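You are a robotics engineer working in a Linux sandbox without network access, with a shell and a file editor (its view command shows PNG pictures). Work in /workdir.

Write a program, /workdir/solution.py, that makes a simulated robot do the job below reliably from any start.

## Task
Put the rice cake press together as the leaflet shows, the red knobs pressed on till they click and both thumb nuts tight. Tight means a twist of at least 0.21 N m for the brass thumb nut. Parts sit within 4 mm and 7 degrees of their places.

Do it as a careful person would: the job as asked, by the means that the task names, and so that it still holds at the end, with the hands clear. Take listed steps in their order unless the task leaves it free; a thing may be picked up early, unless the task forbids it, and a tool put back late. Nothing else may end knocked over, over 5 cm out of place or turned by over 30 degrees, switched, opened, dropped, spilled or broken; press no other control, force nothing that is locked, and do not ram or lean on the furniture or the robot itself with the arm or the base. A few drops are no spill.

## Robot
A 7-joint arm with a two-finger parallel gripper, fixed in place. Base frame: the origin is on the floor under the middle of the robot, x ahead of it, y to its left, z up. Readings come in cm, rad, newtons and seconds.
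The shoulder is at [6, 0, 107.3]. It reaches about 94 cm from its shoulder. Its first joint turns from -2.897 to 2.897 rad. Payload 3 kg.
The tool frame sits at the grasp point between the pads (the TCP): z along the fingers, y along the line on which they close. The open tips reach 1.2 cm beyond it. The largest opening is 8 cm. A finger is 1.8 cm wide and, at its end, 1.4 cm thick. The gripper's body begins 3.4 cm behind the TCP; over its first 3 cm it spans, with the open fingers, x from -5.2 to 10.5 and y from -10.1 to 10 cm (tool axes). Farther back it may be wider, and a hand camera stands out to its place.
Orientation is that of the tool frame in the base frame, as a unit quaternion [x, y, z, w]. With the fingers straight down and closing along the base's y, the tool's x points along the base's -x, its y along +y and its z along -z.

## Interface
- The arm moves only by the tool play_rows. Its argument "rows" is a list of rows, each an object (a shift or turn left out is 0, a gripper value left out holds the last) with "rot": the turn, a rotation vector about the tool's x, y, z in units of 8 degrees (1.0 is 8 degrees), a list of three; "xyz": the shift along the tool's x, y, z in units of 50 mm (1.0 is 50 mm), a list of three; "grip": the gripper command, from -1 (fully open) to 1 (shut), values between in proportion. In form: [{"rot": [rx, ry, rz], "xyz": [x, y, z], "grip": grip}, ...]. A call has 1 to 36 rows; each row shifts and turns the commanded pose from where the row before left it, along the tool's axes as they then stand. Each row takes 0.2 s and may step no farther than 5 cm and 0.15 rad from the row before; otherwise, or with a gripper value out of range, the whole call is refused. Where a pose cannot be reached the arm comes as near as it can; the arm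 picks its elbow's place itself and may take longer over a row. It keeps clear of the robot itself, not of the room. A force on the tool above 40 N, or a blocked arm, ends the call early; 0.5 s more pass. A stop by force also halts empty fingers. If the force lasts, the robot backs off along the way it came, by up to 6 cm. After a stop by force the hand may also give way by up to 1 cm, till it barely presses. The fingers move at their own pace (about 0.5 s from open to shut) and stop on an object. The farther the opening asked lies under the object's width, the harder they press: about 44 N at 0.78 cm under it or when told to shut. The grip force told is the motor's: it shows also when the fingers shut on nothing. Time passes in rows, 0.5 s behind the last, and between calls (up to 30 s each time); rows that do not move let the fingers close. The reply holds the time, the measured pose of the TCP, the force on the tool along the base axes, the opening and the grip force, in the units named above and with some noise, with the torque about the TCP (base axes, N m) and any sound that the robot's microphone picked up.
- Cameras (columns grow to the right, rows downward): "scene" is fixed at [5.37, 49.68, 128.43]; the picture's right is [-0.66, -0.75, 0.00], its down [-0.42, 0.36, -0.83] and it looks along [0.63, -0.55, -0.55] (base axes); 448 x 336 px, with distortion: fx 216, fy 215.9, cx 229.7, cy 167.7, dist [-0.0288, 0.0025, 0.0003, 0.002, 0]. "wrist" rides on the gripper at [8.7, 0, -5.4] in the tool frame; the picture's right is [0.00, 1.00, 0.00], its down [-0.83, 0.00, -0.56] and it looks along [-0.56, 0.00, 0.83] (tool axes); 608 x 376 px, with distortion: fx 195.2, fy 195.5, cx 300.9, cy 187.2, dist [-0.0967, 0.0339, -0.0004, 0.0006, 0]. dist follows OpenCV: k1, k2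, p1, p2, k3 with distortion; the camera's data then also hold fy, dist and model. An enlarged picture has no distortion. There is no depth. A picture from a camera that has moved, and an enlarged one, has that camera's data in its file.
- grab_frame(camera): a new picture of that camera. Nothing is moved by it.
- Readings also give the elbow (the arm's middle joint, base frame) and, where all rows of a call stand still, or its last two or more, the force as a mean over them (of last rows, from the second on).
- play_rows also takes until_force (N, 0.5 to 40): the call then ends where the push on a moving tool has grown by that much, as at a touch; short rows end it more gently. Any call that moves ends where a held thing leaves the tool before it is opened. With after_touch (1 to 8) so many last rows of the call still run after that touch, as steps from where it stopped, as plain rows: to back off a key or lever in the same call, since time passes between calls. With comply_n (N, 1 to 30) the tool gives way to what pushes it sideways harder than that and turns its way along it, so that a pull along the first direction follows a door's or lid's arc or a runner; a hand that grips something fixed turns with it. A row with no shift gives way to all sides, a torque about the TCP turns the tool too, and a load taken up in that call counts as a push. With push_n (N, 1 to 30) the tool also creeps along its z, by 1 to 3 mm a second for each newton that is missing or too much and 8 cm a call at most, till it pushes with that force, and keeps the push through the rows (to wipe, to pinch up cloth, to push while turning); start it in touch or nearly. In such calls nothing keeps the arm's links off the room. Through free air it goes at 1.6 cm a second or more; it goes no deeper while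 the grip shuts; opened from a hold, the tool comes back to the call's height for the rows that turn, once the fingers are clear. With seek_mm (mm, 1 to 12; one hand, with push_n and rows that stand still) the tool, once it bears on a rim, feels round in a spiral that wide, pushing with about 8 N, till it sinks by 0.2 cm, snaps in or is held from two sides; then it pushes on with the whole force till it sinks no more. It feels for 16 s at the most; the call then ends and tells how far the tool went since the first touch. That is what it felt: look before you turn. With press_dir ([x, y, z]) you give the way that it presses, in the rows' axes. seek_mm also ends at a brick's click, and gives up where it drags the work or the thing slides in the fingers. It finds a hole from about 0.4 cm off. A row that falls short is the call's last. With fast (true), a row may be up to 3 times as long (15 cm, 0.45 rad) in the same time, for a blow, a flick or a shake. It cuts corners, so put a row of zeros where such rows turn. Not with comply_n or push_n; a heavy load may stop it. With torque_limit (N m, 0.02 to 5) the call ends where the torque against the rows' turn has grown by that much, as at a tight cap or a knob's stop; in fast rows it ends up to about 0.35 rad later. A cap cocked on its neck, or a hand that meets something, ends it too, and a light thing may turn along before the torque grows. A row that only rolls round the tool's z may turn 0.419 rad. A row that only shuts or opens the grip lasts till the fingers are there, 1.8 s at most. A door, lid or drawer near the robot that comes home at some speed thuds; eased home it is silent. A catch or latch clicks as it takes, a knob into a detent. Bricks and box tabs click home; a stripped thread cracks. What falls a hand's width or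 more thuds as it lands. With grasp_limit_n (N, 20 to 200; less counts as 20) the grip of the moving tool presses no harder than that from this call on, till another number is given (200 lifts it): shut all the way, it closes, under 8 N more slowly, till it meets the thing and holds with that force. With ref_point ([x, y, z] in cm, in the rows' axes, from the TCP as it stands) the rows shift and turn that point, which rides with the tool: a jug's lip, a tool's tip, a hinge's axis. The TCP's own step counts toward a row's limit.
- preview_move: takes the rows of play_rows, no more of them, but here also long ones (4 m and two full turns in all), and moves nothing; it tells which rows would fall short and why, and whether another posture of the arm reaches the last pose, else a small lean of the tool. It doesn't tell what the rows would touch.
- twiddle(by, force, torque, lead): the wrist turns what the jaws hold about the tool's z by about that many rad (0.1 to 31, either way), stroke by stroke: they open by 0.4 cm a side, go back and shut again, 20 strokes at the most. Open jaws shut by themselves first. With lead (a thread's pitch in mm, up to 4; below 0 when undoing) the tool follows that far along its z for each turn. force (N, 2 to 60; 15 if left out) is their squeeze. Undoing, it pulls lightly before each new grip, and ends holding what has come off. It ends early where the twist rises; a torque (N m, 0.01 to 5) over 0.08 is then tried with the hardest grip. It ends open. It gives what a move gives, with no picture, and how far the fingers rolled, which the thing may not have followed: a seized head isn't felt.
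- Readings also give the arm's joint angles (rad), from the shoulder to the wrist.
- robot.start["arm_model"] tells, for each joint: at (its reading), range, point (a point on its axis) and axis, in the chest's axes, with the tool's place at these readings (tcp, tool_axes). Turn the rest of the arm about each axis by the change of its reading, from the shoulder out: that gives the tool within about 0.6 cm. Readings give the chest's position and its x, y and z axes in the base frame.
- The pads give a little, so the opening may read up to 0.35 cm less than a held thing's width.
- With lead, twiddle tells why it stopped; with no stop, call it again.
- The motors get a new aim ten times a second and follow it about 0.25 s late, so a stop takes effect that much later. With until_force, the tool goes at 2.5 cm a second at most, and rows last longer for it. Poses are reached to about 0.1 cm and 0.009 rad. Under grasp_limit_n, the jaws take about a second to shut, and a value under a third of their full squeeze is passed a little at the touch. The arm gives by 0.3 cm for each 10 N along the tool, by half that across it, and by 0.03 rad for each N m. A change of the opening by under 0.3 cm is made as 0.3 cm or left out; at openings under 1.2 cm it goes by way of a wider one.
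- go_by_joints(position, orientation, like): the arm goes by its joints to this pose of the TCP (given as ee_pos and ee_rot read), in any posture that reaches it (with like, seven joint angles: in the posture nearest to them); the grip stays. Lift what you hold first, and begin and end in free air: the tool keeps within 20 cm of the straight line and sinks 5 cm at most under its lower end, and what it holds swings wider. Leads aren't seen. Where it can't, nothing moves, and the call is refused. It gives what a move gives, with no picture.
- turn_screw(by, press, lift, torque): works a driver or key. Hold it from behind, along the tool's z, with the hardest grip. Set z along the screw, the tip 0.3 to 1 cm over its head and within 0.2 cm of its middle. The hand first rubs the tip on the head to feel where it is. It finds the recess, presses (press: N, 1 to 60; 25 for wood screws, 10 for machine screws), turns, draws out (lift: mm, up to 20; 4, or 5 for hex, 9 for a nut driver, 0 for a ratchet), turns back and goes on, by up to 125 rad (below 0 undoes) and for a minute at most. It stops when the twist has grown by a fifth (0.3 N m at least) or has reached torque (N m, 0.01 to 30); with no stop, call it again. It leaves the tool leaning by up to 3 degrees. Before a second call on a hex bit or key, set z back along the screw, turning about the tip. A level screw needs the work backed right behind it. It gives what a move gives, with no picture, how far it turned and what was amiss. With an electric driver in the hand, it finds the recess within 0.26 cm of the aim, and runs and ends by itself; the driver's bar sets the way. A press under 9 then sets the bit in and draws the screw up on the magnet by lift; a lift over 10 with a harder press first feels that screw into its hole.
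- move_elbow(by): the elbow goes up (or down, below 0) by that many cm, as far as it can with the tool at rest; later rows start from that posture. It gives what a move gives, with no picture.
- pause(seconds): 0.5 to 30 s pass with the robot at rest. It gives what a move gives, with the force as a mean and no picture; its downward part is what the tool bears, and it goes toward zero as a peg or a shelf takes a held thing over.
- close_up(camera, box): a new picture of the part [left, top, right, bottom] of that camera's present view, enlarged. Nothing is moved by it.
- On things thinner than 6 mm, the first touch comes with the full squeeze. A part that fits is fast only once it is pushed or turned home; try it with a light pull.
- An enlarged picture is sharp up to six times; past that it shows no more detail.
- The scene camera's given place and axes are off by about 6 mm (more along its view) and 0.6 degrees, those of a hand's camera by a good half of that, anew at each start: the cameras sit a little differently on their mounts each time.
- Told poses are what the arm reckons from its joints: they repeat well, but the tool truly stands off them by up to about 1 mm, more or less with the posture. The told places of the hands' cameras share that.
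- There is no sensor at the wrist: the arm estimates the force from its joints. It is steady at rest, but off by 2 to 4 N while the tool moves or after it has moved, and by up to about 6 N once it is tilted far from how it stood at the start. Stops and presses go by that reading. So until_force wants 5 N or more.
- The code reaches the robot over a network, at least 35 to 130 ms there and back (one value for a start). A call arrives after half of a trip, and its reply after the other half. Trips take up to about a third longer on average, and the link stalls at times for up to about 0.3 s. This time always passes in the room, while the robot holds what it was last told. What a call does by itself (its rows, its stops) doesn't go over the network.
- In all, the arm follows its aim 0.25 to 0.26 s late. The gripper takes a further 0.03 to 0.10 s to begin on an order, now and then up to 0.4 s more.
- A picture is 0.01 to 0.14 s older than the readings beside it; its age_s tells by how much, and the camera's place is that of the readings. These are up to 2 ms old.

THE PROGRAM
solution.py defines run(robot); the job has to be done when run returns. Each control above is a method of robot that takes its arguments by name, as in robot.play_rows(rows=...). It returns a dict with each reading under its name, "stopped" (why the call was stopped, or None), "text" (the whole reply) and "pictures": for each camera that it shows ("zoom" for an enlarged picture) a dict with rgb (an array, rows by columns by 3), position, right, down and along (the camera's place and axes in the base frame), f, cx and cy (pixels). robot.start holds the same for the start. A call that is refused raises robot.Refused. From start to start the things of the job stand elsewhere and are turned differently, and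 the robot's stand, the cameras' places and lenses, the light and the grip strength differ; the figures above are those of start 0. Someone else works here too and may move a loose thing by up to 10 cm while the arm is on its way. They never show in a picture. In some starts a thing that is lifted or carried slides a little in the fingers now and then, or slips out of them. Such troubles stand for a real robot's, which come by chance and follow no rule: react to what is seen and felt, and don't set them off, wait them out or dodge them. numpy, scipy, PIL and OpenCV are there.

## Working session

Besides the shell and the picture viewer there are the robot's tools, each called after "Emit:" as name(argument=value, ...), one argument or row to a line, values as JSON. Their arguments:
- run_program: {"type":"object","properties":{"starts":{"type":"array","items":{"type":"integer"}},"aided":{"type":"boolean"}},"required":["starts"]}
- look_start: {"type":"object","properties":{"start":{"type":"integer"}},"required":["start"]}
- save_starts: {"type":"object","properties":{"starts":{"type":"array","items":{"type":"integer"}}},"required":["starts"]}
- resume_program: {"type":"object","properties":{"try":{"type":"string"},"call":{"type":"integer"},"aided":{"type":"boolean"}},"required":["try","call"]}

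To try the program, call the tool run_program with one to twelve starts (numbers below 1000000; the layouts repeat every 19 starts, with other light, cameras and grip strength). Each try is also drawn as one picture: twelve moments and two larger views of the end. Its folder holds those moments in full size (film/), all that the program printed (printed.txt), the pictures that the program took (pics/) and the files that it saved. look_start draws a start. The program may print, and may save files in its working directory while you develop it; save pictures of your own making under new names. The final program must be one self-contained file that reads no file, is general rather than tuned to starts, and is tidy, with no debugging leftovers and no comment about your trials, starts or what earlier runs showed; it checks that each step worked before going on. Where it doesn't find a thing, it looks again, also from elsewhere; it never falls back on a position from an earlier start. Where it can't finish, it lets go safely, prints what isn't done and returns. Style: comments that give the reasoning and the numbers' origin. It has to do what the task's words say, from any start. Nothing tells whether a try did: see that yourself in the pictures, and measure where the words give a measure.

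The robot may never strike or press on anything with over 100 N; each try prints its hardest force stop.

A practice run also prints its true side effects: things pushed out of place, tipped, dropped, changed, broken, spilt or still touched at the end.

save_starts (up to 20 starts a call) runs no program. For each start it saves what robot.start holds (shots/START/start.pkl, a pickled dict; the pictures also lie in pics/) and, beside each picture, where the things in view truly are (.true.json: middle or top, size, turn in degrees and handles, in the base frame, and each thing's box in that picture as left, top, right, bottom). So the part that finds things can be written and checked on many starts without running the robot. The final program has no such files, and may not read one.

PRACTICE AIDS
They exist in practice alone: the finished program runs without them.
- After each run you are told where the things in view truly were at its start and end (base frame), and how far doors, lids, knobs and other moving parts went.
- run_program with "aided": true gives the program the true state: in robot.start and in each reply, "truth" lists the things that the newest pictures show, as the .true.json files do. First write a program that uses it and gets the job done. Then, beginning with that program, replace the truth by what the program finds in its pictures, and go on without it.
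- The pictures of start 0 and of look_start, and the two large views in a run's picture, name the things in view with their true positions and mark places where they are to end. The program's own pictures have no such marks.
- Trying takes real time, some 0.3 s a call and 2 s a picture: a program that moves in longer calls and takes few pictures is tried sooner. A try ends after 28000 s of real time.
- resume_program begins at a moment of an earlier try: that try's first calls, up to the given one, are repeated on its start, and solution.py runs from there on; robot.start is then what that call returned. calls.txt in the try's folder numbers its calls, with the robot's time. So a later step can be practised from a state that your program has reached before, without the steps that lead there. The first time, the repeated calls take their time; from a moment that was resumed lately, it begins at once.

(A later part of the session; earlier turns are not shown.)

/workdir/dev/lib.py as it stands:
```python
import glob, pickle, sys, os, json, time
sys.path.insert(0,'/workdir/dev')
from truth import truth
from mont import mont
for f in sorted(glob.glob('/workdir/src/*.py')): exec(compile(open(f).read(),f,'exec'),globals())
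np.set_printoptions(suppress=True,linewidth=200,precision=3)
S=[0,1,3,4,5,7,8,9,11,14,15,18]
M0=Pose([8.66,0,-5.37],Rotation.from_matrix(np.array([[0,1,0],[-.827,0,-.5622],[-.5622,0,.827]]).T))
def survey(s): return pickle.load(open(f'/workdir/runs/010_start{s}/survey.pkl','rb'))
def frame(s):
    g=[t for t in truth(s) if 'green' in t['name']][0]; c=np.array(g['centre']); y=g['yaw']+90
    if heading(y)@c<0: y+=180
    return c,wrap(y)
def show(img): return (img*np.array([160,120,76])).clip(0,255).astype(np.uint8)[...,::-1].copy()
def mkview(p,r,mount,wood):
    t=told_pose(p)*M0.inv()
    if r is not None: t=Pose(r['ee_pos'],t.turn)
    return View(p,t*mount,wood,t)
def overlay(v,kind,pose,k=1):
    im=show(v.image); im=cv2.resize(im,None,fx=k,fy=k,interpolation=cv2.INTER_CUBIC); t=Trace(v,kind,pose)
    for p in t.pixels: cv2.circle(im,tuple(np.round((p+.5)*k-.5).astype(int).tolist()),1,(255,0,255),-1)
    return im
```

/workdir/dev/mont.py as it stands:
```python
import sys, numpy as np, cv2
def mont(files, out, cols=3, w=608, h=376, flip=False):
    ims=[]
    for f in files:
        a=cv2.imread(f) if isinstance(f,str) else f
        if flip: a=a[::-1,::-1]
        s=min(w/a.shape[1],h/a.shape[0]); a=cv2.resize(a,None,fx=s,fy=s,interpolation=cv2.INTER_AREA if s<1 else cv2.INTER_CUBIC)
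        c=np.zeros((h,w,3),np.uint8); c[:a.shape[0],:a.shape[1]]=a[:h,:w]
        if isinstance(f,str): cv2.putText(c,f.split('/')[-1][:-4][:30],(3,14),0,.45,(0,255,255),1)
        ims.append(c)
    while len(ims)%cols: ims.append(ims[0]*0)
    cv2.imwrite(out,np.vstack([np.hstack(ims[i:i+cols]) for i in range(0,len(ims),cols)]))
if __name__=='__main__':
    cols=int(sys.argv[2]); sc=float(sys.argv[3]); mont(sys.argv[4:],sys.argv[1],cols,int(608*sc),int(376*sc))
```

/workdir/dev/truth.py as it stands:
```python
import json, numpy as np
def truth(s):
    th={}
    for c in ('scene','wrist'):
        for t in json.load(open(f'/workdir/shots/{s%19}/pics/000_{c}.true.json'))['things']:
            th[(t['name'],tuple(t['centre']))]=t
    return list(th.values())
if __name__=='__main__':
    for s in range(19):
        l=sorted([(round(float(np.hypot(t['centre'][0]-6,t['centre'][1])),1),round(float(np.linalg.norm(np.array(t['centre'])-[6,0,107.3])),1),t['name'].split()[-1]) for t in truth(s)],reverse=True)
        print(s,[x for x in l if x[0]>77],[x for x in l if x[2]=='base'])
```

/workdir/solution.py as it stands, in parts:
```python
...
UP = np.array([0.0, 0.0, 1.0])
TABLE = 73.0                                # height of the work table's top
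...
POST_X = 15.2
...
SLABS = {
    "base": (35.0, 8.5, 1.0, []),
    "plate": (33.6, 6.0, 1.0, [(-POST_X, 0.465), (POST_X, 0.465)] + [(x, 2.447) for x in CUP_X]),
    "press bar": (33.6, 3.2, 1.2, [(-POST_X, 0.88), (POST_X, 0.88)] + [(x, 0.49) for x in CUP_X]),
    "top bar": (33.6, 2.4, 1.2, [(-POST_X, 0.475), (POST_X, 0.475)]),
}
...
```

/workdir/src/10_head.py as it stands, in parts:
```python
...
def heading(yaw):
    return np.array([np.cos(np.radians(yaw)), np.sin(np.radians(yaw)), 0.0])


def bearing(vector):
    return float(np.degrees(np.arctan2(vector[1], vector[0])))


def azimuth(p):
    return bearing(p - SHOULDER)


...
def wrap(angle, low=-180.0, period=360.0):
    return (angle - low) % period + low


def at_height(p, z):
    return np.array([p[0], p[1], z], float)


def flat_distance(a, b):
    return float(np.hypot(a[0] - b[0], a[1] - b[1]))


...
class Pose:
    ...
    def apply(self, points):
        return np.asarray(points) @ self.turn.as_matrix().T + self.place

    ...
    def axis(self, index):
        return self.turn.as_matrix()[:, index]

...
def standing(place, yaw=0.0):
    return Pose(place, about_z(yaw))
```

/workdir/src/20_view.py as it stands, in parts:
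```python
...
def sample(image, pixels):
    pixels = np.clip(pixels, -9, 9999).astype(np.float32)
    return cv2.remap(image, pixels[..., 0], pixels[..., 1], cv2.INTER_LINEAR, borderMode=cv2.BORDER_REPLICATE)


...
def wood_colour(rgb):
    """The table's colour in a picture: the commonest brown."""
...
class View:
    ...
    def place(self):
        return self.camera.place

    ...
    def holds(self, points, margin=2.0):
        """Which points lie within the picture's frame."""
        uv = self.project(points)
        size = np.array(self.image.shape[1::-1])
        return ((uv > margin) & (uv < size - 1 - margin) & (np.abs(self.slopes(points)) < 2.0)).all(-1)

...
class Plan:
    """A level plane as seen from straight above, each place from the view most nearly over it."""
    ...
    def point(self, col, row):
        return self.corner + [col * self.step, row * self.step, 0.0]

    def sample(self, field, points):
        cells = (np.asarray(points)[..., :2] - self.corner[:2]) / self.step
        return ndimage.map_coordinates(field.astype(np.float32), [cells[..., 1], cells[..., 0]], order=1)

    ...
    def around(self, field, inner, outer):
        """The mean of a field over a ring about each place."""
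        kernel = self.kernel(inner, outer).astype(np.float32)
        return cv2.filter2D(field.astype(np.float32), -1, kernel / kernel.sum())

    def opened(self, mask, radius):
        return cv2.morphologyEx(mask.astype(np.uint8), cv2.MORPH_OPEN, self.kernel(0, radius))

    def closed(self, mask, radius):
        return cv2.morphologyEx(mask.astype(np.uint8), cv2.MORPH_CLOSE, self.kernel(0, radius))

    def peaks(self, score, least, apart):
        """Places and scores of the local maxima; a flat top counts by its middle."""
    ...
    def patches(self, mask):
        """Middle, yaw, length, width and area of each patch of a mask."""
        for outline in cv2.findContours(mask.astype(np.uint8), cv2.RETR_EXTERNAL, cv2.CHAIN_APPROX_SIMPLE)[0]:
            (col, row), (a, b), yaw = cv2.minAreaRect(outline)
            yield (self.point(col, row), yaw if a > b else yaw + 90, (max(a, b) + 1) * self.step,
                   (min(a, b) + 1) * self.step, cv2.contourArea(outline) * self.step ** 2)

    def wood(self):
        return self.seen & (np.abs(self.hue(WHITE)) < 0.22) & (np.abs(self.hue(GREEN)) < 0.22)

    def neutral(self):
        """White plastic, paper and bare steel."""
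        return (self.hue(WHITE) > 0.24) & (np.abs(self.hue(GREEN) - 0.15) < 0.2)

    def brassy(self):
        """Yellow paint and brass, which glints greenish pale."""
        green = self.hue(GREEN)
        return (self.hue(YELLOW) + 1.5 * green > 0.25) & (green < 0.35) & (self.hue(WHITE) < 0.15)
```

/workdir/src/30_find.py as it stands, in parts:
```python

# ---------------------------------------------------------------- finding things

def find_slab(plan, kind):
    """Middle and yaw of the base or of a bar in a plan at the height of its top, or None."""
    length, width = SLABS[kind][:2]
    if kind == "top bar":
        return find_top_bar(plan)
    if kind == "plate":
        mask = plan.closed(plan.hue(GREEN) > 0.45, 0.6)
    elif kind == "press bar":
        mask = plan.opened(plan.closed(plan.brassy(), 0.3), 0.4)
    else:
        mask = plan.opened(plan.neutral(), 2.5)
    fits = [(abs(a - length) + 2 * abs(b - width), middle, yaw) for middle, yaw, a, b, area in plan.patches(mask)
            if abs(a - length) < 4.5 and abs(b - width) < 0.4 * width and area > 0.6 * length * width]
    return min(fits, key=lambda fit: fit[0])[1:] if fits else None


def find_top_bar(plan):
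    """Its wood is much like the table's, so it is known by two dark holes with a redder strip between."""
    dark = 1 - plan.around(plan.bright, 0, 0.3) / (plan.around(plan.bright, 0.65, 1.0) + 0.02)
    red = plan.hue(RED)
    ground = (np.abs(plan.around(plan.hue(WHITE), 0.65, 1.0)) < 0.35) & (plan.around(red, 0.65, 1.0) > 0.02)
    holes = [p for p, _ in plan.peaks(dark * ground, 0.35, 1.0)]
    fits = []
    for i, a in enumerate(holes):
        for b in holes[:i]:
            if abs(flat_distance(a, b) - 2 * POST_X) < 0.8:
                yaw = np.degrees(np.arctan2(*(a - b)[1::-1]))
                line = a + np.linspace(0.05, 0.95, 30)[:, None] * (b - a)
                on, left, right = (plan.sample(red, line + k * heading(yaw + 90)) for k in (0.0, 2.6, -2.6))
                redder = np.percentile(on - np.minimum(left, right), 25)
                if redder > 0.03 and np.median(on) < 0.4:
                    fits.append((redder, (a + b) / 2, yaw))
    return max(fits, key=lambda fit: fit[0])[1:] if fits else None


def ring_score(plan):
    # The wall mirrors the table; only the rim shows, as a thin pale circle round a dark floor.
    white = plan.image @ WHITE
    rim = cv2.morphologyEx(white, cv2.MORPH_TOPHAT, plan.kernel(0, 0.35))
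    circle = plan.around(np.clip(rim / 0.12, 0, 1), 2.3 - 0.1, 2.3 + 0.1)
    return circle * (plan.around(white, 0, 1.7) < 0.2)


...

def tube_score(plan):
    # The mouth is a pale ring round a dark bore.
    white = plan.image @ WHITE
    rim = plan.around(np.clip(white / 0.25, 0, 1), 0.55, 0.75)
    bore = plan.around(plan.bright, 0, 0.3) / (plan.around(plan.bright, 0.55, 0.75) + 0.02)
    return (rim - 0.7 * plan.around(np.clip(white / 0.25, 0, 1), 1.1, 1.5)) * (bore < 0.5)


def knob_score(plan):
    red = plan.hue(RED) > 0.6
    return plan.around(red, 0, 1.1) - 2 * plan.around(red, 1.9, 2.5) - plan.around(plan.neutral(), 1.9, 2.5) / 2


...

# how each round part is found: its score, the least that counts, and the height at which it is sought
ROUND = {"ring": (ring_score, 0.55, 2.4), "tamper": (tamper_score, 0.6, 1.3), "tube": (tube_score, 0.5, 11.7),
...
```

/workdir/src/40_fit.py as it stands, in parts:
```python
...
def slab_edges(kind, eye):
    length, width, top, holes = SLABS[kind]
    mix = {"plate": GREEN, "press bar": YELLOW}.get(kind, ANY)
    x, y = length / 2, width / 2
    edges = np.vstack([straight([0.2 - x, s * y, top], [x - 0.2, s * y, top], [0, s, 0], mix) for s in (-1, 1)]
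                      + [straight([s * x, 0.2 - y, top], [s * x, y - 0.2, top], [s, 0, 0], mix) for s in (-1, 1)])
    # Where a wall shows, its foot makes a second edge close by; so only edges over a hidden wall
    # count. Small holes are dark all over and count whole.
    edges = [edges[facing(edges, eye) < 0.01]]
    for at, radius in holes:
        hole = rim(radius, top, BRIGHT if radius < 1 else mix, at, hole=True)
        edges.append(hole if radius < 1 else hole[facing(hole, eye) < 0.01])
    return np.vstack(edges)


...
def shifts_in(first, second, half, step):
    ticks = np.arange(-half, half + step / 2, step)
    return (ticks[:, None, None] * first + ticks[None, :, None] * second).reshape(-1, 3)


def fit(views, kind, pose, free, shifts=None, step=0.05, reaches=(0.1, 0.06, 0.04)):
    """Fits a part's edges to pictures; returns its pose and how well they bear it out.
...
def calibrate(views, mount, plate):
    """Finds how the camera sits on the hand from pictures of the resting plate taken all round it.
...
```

View /workdir/v/a.png

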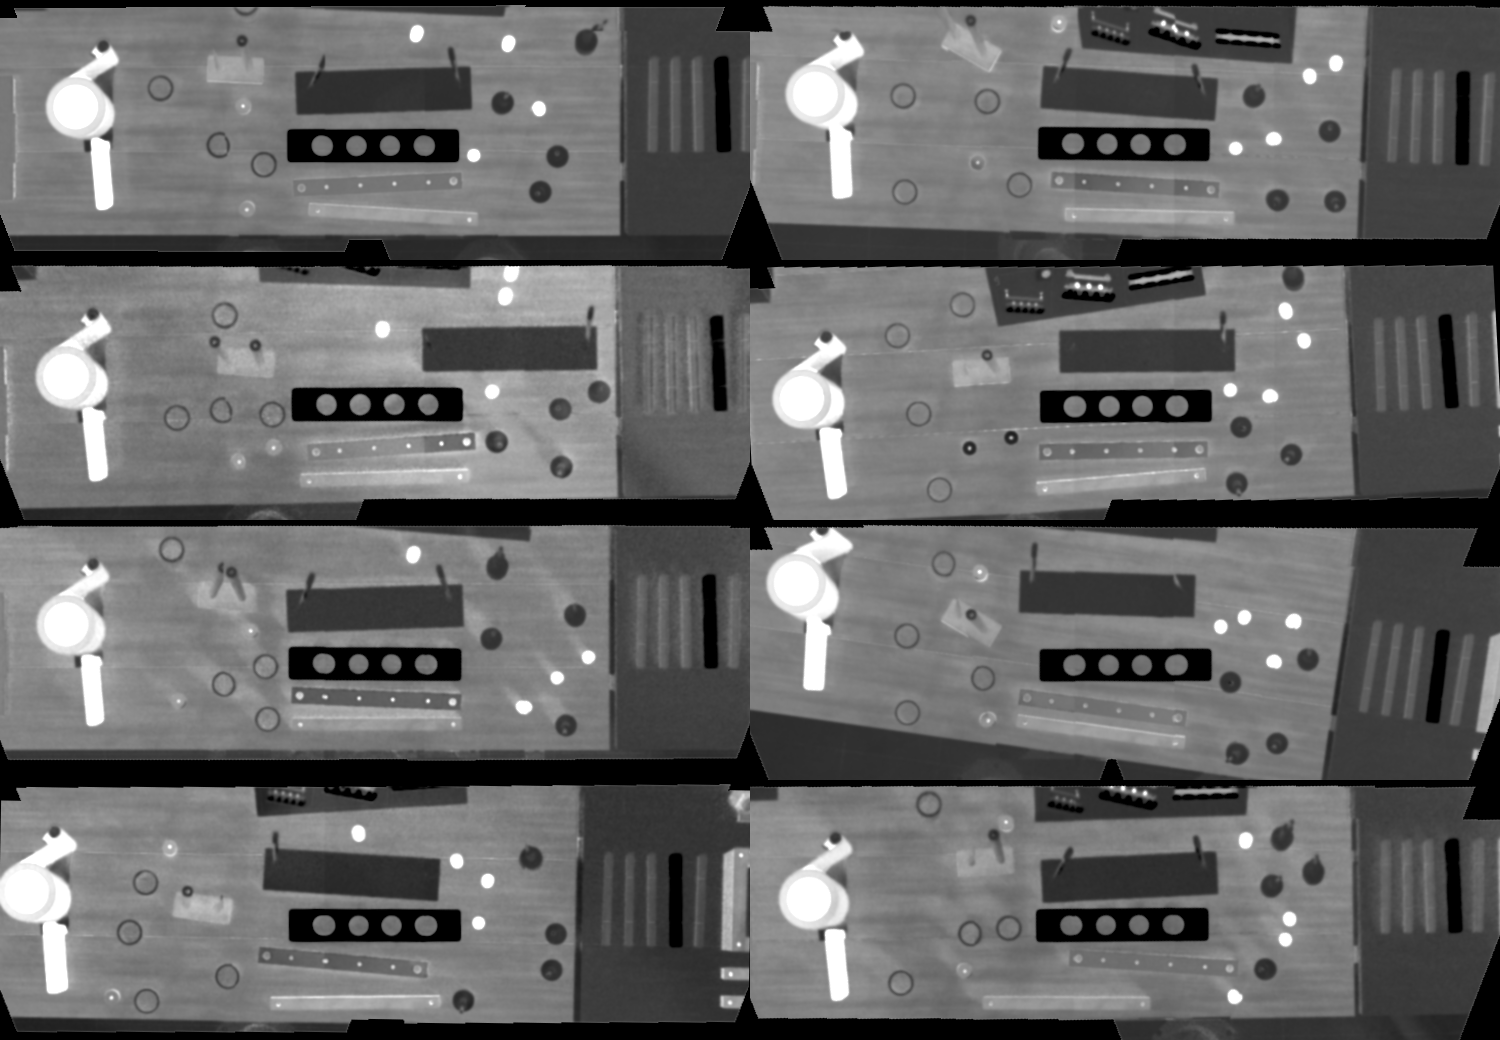

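```bash
cd /workdir && python3 - <<'E'
s=open('src/30_find.py').read()
a=s.index('def ring_score')
head='''

# ---------------------------------------------------------------- finding things

def slab_guesses(plan, kind):
    """Poses at which a flat part may lie in a plan taken at about the height of its top."""
    length, width = SLABS[kind][:2]
    if kind == "top bar":
        return top_bar_guesses(plan)
    if kind == "plate":
        mask = plan.closed(plan.hue(GREEN) > 0.45, 0.6)
    elif kind == "press bar":
        mask = plan.opened(plan.closed(plan.brassy(), 0.3), 0.6)
    else:
        mask = plan.opened(plan.neutral(), 2.5)
    return [standing(at_height(middle, TABLE), yaw) for middle, yaw, a, b, area in plan.patches(mask)
            if abs(a - length) < 5 and abs(b - width) < 0.4 * width and area > 0.6 * length * width]


def top_bar_guesses(plan):
    """Its wood is much like the table's, so it is known by two dark holes with a redder strip between."""
    dark = 1 - plan.around(plan.bright, 0, 0.3) / (plan.around(plan.bright, 0.65, 1.0) + 0.02)
    red = plan.hue(RED)
    wooden = (np.abs(plan.around(plan.hue(WHITE), 0.65, 1.0)) < 0.3) & (plan.around(red, 0.65, 1.0) > 0.0)
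    guesses = []
    for (a, dark_a), (b, dark_b) in itertools.combinations(plan.peaks(dark * wooden, 0.35, 1.0), 2):
        if abs(flat_distance(a, b) - 2 * POST_X[1]) < 0.6:
            strip = plan.sample(red, np.linspace(a, b, 30))
            if np.percentile(strip, 15) > 0.02 and np.median(strip) < 0.4:
                guesses.append((dark_a + dark_b, standing(at_height((a + b) / 2, TABLE), bearing(a - b))))
    return [pose for _, pose in sorted(guesses, key=lambda guess: -guess[0])[:6]]


def find_slab(views, plan, kind, allowed):
    """The pose of a flat part, checked against its edges, or None."""
    fits = [fit(views, kind, guess, (0, 1, 5), shifts_in(guess.axis(0), guess.axis(1), 1.5, 0.25), 0.25,
                (0.5, 0.25, 0.12)) for guess in slab_guesses(plan, kind) if allowed(guess.place)]
    pose, support = max(fits, key=lambda found: found[1], default=(None, 0.0))
    log("slab", kind, [round(f[1], 2) for f in fits])  #dbg
    return pose if support > 0.55 else None


def find_table(plan, middle):
    """The outline of the wooden top that holds `middle`."""
    outlines = cv2.findContours(plan.opened(plan.wood(), 1.5), cv2.RETR_EXTERNAL, cv2.CHAIN_APPROX_SIMPLE)[0]
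    hulls = [(plan.corner[:2] + cv2.convexHull(outline)[:, 0] * plan.step).astype(np.float32) for outline in outlines]
    return max(hulls, key=lambda hull: depth_in(hull, middle))


def depth_in(outline, place):
    return cv2.pointPolygonTest(outline, (float(place[0]), float(place[1])), True)


def find_leaflets(plan, base, table):
    """The foot of each white sheet that stands on the table: a pose with y toward its back, and its width."""
    on_base = (np.abs(base.inv().apply(plan.points)[..., :2]) < np.array(SLABS["base"][:2]) / 2 + 0.7).all(-1)
    paper = plan.opened(plan.closed(plan.opened(plan.neutral() & ~on_base, 0.3), 0.9), 3.0)
    leaflets = []
    for outline in cv2.findContours(paper, cv2.RETR_EXTERNAL, cv2.CHAIN_APPROX_NONE)[0]:
        points = np.array([plan.point(*cell) for cell in outline[:, 0] if depth_in(table, plan.point(*cell)) > 2])
        if len(points) * plan.step < 15:
            continue
        # The foot is the straight stretch of the outline that lies foremost.
        backs = [heading(azimuth(points.mean(0)) + turn) for turn in np.arange(-75, 75, 0.5)]
        back = max(backs, key=lambda back: (points @ back < (points @ back).min() + 0.5).sum())
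        foot = points[points @ back < (points @ back).min() + 0.7]
        along = foot @ np.cross(back, UP)
        # Rounding the mask took 1.5 cm off each end; what is short of the sheet's 41 cm may lie on either side.
        width = np.ptp(along) + 3.0
        middle = (foot[along.argmin()] + foot[along.argmax()]) / 2
        middle += back * (np.median(foot @ back) - middle @ back)
        if width > 15:
            leaflets.append((standing(at_height(middle, TABLE), bearing(back) - 90), max(width, 82.0 - width)))
    return leaflets


def find_clutter(plan):
    """Points on the outline of large red things, such as the tape dispenser, which is under 8 cm high."""
    outlines = cv2.findContours(plan.opened(plan.hue(RED) > 0.35, 0.8), cv2.RETR_EXTERNAL, cv2.CHAIN_APPROX_NONE)[0]
    return np.array([at_height(plan.point(*cell), TABLE + z) for outline in outlines for cell in outline[::8, 0]
                     for z in (2.0, 5.0, 8.0) if cv2.contourArea(outline) * plan.step ** 2 > 25]).reshape(-1, 3)


'''
s=head+s[a:]
a=s.index('def tube_score'); b=s.index('def knob_score')
s=s[:a]+'''def tube_score(plan):
    # The mouth is a pale ring round a dark bore; so is a glinting nut, but that is yellowish.
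    pale = np.clip(plan.image @ WHITE / 0.25, 0, 1)
    bore = plan.around(plan.bright, 0, 0.3) / (plan.around(plan.bright, 0.55, 0.75) + 0.02)
    steel = plan.around(plan.brassy(), 0.55, 1.0) < 0.4
    return (plan.around(pale, 0.55, 0.75) - 0.7 * plan.around(pale, 1.1, 1.5)) * (bore < 0.5) * steel


'''+s[b:]
a=s.index('# how each round part')
s=s[:a]+'''# round parts: how many there are, their score, and the height of what it looks for
ROUND = {"ring": (4, ring_score, 2.4), "tamper": (4, tamper_score, 1.3), "tube": (2, tube_score, 10.5),
         "knob": (4, knob_score, 1.0), "nut": (2, nut_score, 1.2)}


def find_round(view, kind, foot, middle, half):
    """The upright round parts of a kind that a view shows near `middle`, as (place, score)."""
    _, score, height = ROUND[kind]
    above = view.place[2] - foot - height
    step = float(np.clip(above / view.focal[0], 0.06, 0.13))
    plan = Plan([view], middle, foot + height, half, step)
    whole = plan.around(plan.seen, 0, 2.5 if kind in ("ring", "tamper") else 1.5) > 0.97
    return [(at_height(p, foot), value) for p, value in plan.peaks(score(plan) * whole, 0.55, 2.0)]
'''
open('src/30_find.py','w').write(s)
E
git init -q 2>/dev/null; mv src/30_find.py src/45_find.py
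sed -i 's/^for f in sorted/log=lambda *a: print(*a)\nfor f in sorted/' dev/lib.py
cat > dev/t2.py <<'E'
from lib import *
import lib
lib.log=lambda *a: print(*a[1:],end='; ')
ims=[]
for s in S:
    t0=time.time(); c,y=frame(s); L=survey(s); T=truth(s); wood=np.median([wood_colour(p['rgb']) for t,p,r in L if t=='survey'],0)
    m,pl,sup=calibrate([mkview(p,r,M0,wood) for t,p,r in L if t=='cal'],M0,standing(at_height(c,73),y+90))
    vs=[mkview(p,r,m,wood) for t,p,r in L if t=='survey']
    pl=Plan(vs,c,74.1,70,.15); table=find_table(pl,c); o=[]; F={}
    for k,n in (('base','base'),('plate','green'),('press bar','yellow'),('top bar','wooden')):
        f=F[k]=find_slab(vs,pl,k,lambda p:depth_in(table,p)>0); t=[t for t in T if n in t['name']][0]
        o.append(k+(' NONE' if f is None else ' %.2f %.1f'%(flat_distance(f.place,t['centre']),wrap(f.yaw-t['yaw'],-90,180))))
    vs+=[mkview(p,r,m,wood) for t,p,r in L if t=='wide']
    pl=Plan(vs,c,73,70,.2); lf=find_leaflets(pl,F['base'],table); cl=find_clutter(pl)
    print('\n',s,o,[(round(w,1)) for p,w in lf],round(time.time()-t0,1))
    im=show(pl.image); px=lambda p: tuple(np.round((np.array(p)[:2]-pl.corner[:2])/pl.step).astype(int).tolist())
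    for p,w in lf: cv2.line(im,px(p.apply([-w/2,0,0])),px(p.apply([w/2,0,0])),(255,0,255),2)
    for p in cl: cv2.circle(im,px(p),1,(255,255,0),-1)
    cv2.polylines(im,[np.array([px(p) for p in table])],True,(255,0,0),1)
    M=cv2.getRotationMatrix2D((350,350),y+90,1); ims.append(cv2.warpAffine(im,M,(700,700))[150:480,::-1].copy())
mont(ims,'/workdir/v/a.png',3,600,283)
E
cd dev && python3 t2.py
```

```text
base [0.83]; plate [1.0]; press bar [0.95]; top bar [0.37, 0.52, 0.74]; 
 0 ['base 0.13 -0.2', 'plate 0.05 -0.0', 'press bar 0.10 -0.4', 'top bar 2.38 -0.5'] [] 3.6
base [0.29]; plate [0.31]; press bar [0.41]; top bar [0.38, 0.26, 0.24]; Traceback (most recent call last):
  File "/workdir/dev/t2.py", line 14, in <module>
    pl=Plan(vs,c,73,70,.2); lf=find_leaflets(pl,F['base'],table); cl=find_clutter(pl)
                               ~~~~~~~~~~~~~^^^^^^^^^^^^^^^^^^^^
  File "/workdir/src/45_find.py", line 56, in find_leaflets
    on_base = (np.abs(base.inv().apply(plan.points)[..., :2]) < np.array(SLABS["base"][:2]) / 2 + 0.7).all(-1)
                      ^^^^^^^^
AttributeError: 'NoneType' object has no attribute 'inv'
```

View /workdir/v/a.png

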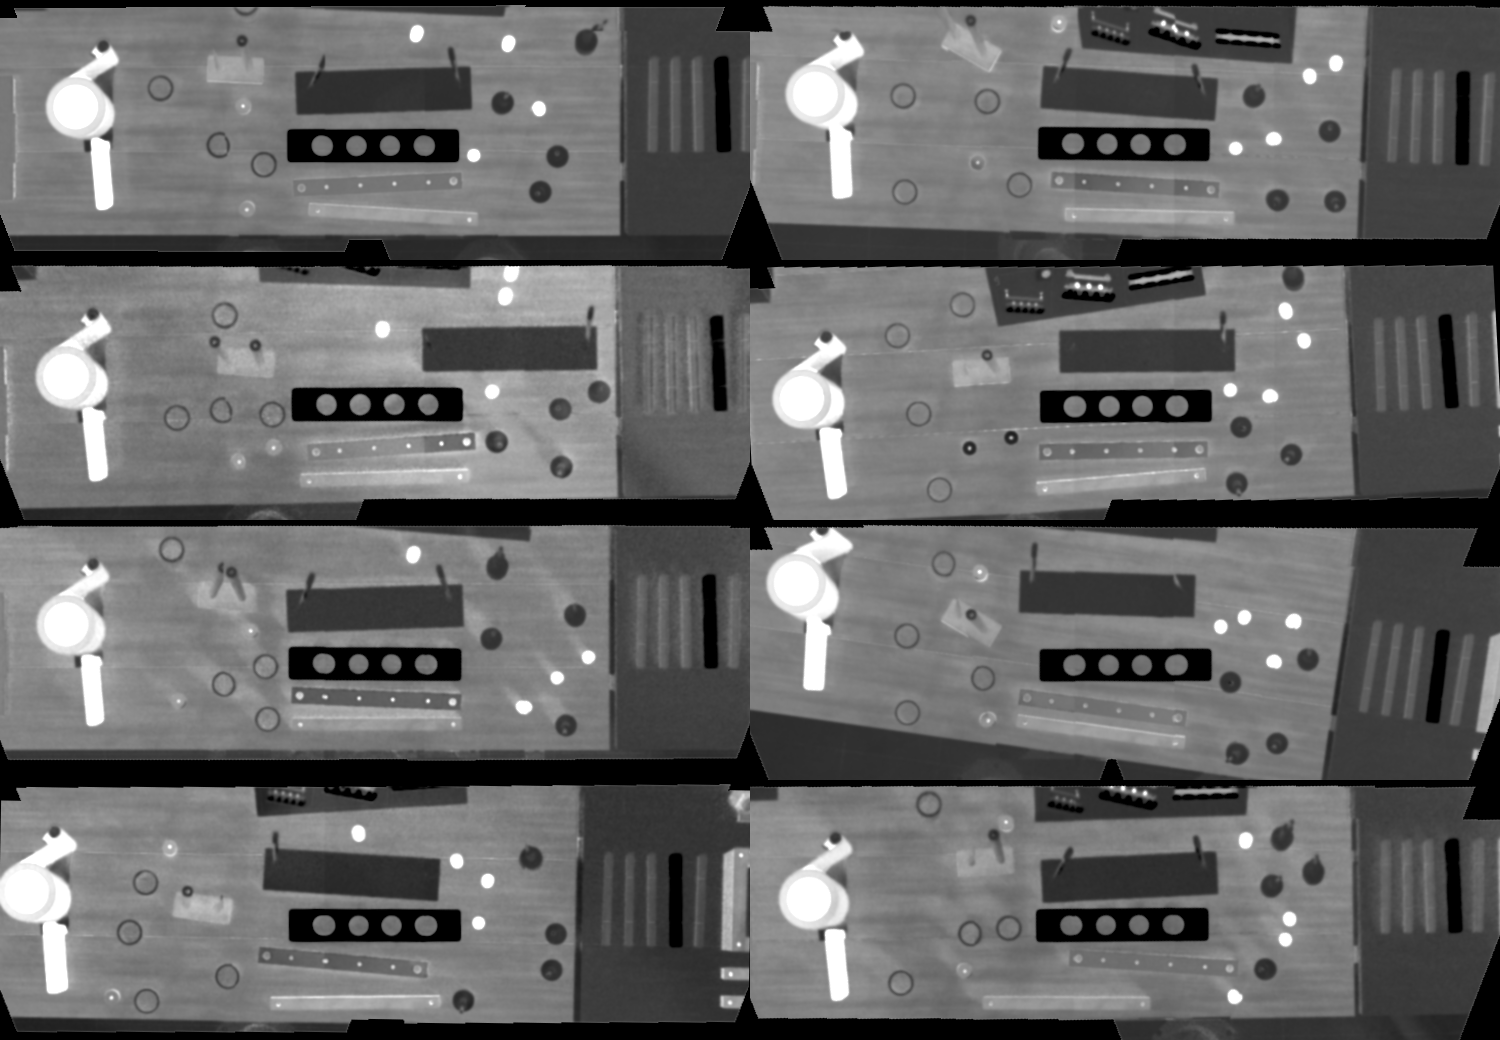

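```bash
cd /workdir && python3 - <<'E'
s=open('src/45_find.py').read()
a=s.index('    fits = [fit(views, kind, guess'); b=s.index('    pose, support = max(fits')
s=s[:a]+'''    fits = [fit([view], kind, guess, (0, 1, 5), shifts_in(guess.axis(0), guess.axis(1), 1.5, 0.25), 0.25,
                (0.5, 0.25, 0.12))
            for guess in slab_guesses(plan, kind) if allowed(guess.place)
            for view in views if view.holds(guess.apply([[x, 0, 1] for x in POST_X])).all()]
'''+s[b:]
open('src/45_find.py','w').write(s)
s=open('src/40_fit.py').read()
s=s.replace("[0, s, 0], mix) for s in (-1, 1)]\n","[0, s, 0], mix, 0.6) for s in (-1, 1)]\n")
open('src/40_fit.py','w').write(s)
E
cd dev && python3 t2.py
```

```text
base [0.97, 0.94, 0.98]; plate [1.0, 1.0, 1.0]; press bar [0.94, 1.0, 1.0]; top bar [0.63, 0.56, 0.4, 0.35, 0.41, 0.4]; 
 0 ['base 0.20 -0.2', 'plate 0.07 -0.0', 'press bar 0.10 -0.4', 'top bar 0.02 -0.6'] [] 3.2
base [0.97, 0.93, 0.98]; plate [1.0, 1.0, 1.0]; press bar [0.88, 0.94, 0.97]; top bar [0.53, 0.73, 0.66, 0.36, 0.44, 0.41, 0.27, 0.25, 0.24, 0.22, 0.31, 0.47, 0.37]; 
 1 ['base 0.43 0.4', 'plate 0.24 0.0', 'press bar 0.28 0.1', 'top bar 0.16 0.6'] [] 3.0
base [0.97, 0.96, 0.98]; plate [1.0, 1.0, 1.0]; press bar [0.81, 0.88]; top bar [0.81, 0.78, 0.81, 0.78, 0.82, 0.78]; 
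 3 ['base 0.19 0.4', 'plate 0.09 -0.1', 'press bar 0.07 -0.2', 'top bar 0.16 -0.5'] [np.float64(59.9)] 2.9
base [0.96, 0.94, 0.98]; plate [1.0, 1.0, 1.0]; press bar [0.98, 0.99]; top bar [0.68, 0.65, 0.36, 0.31, 0.5, 0.49, 0.68, 0.65, 0.54, 0.5]; 
 4 ['base 0.16 -0.1', 'plate 0.09 -0.1', 'press bar 0.04 -0.0', 'top bar 0.08 0.5'] [np.float64(61.6)] 3.5
base [0.97, 0.95, 0.94]; plate [1.0, 1.0, 1.0]; press bar [0.93, 0.97]; top bar [0.75, 0.75, 0.38, 0.4, 0.36, 0.36, 0.75, 0.75]; 
 5 ['base 0.27 0.1', 'plate 0.01 0.6', 'press bar 0.07 0.5', 'top bar 0.07 0.4'] [] 2.9
base [0.96, 0.97, 0.97]; plate [1.0, 1.0, 1.0]; press bar [0.78, 0.96]; top bar [0.75, 0.65, 0.45, 0.33, 0.3]; 
 7 ['base 0.05 -0.0', 'plate 0.15 -0.4', 'press bar 0.07 -0.3', 'top bar 0.14 0.0'] [np.float64(54.0)] 3.2
base [0.93, 0.96, 0.97]; plate [1.0, 1.0, 0.98]; press bar [0.89, 0.93]; top bar [0.68, 0.54, 0.45, 0.38, 0.31, 0.34, 0.45, 0.41, 0.59, 0.58, 0.59, 0.54]; 
 8 ['base 0.10 -0.4', 'plate 0.06 0.3', 'press bar 0.05 -0.0', 'top bar 0.18 -0.1'] [np.float64(57.1)] 2.8
base [0.94, 0.95, 0.97, 0.98]; plate [1.0, 1.0, 1.0]; press bar [0.98, 1.0, 1.0]; top bar [0.67, 0.68, 0.68]; 
 9 ['base 0.33 -0.7', 'plate 0.16 -0.3', 'press bar 0.22 -0.2', 'top bar 0.19 -0.8'] [np.float64(59.9)] 2.7
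base [0.97, 0.94, 0.97]; plate [1.0, 1.0, 1.0]; press bar [0.97, 1.0]; top bar [0.68, 0.68, 0.3, 0.34]; 
 11 ['base 0.05 0.1', 'plate 0.12 -0.3', 'press bar 0.07 -0.0', 'top bar 0.19 -0.1'] [] 2.7
base [0.97, 0.95, 0.94]; plate [0.99, 1.0, 1.0]; press bar [1.0, 1.0]; top bar [0.65, 0.76, 0.65, 0.77]; 
 14 ['base 0.42 -0.1', 'plate 0.04 0.5', 'press bar 0.14 0.3', 'top bar 0.08 -0.1'] [np.float64(52.8)] 2.7
base [0.96, 0.95, 0.96]; plate [1.0, 1.0, 1.0]; press bar [0.76, 0.84, 0.91]; top bar [0.76, 0.76, 0.5, 0.54, 0.55, 0.76, 0.76, 0.76]; 
 15 ['base 0.16 0.0', 'plate 0.09 -0.0', 'press bar 0.19 -0.4', 'top bar 0.20 -0.4'] [np.float64(54.1)] 2.8
base [0.98, 0.94, 0.94]; plate [0.98, 0.99, 0.96]; press bar [0.85, 0.84]; top bar [0.61, 0.66, 0.61, 0.66]; 
 18 ['base 0.38 -0.2', 'plate 0.20 -0.1', 'press bar 0.11 0.4', 'top bar 0.13 0.2'] [np.float64(53.7)] 2.7
```

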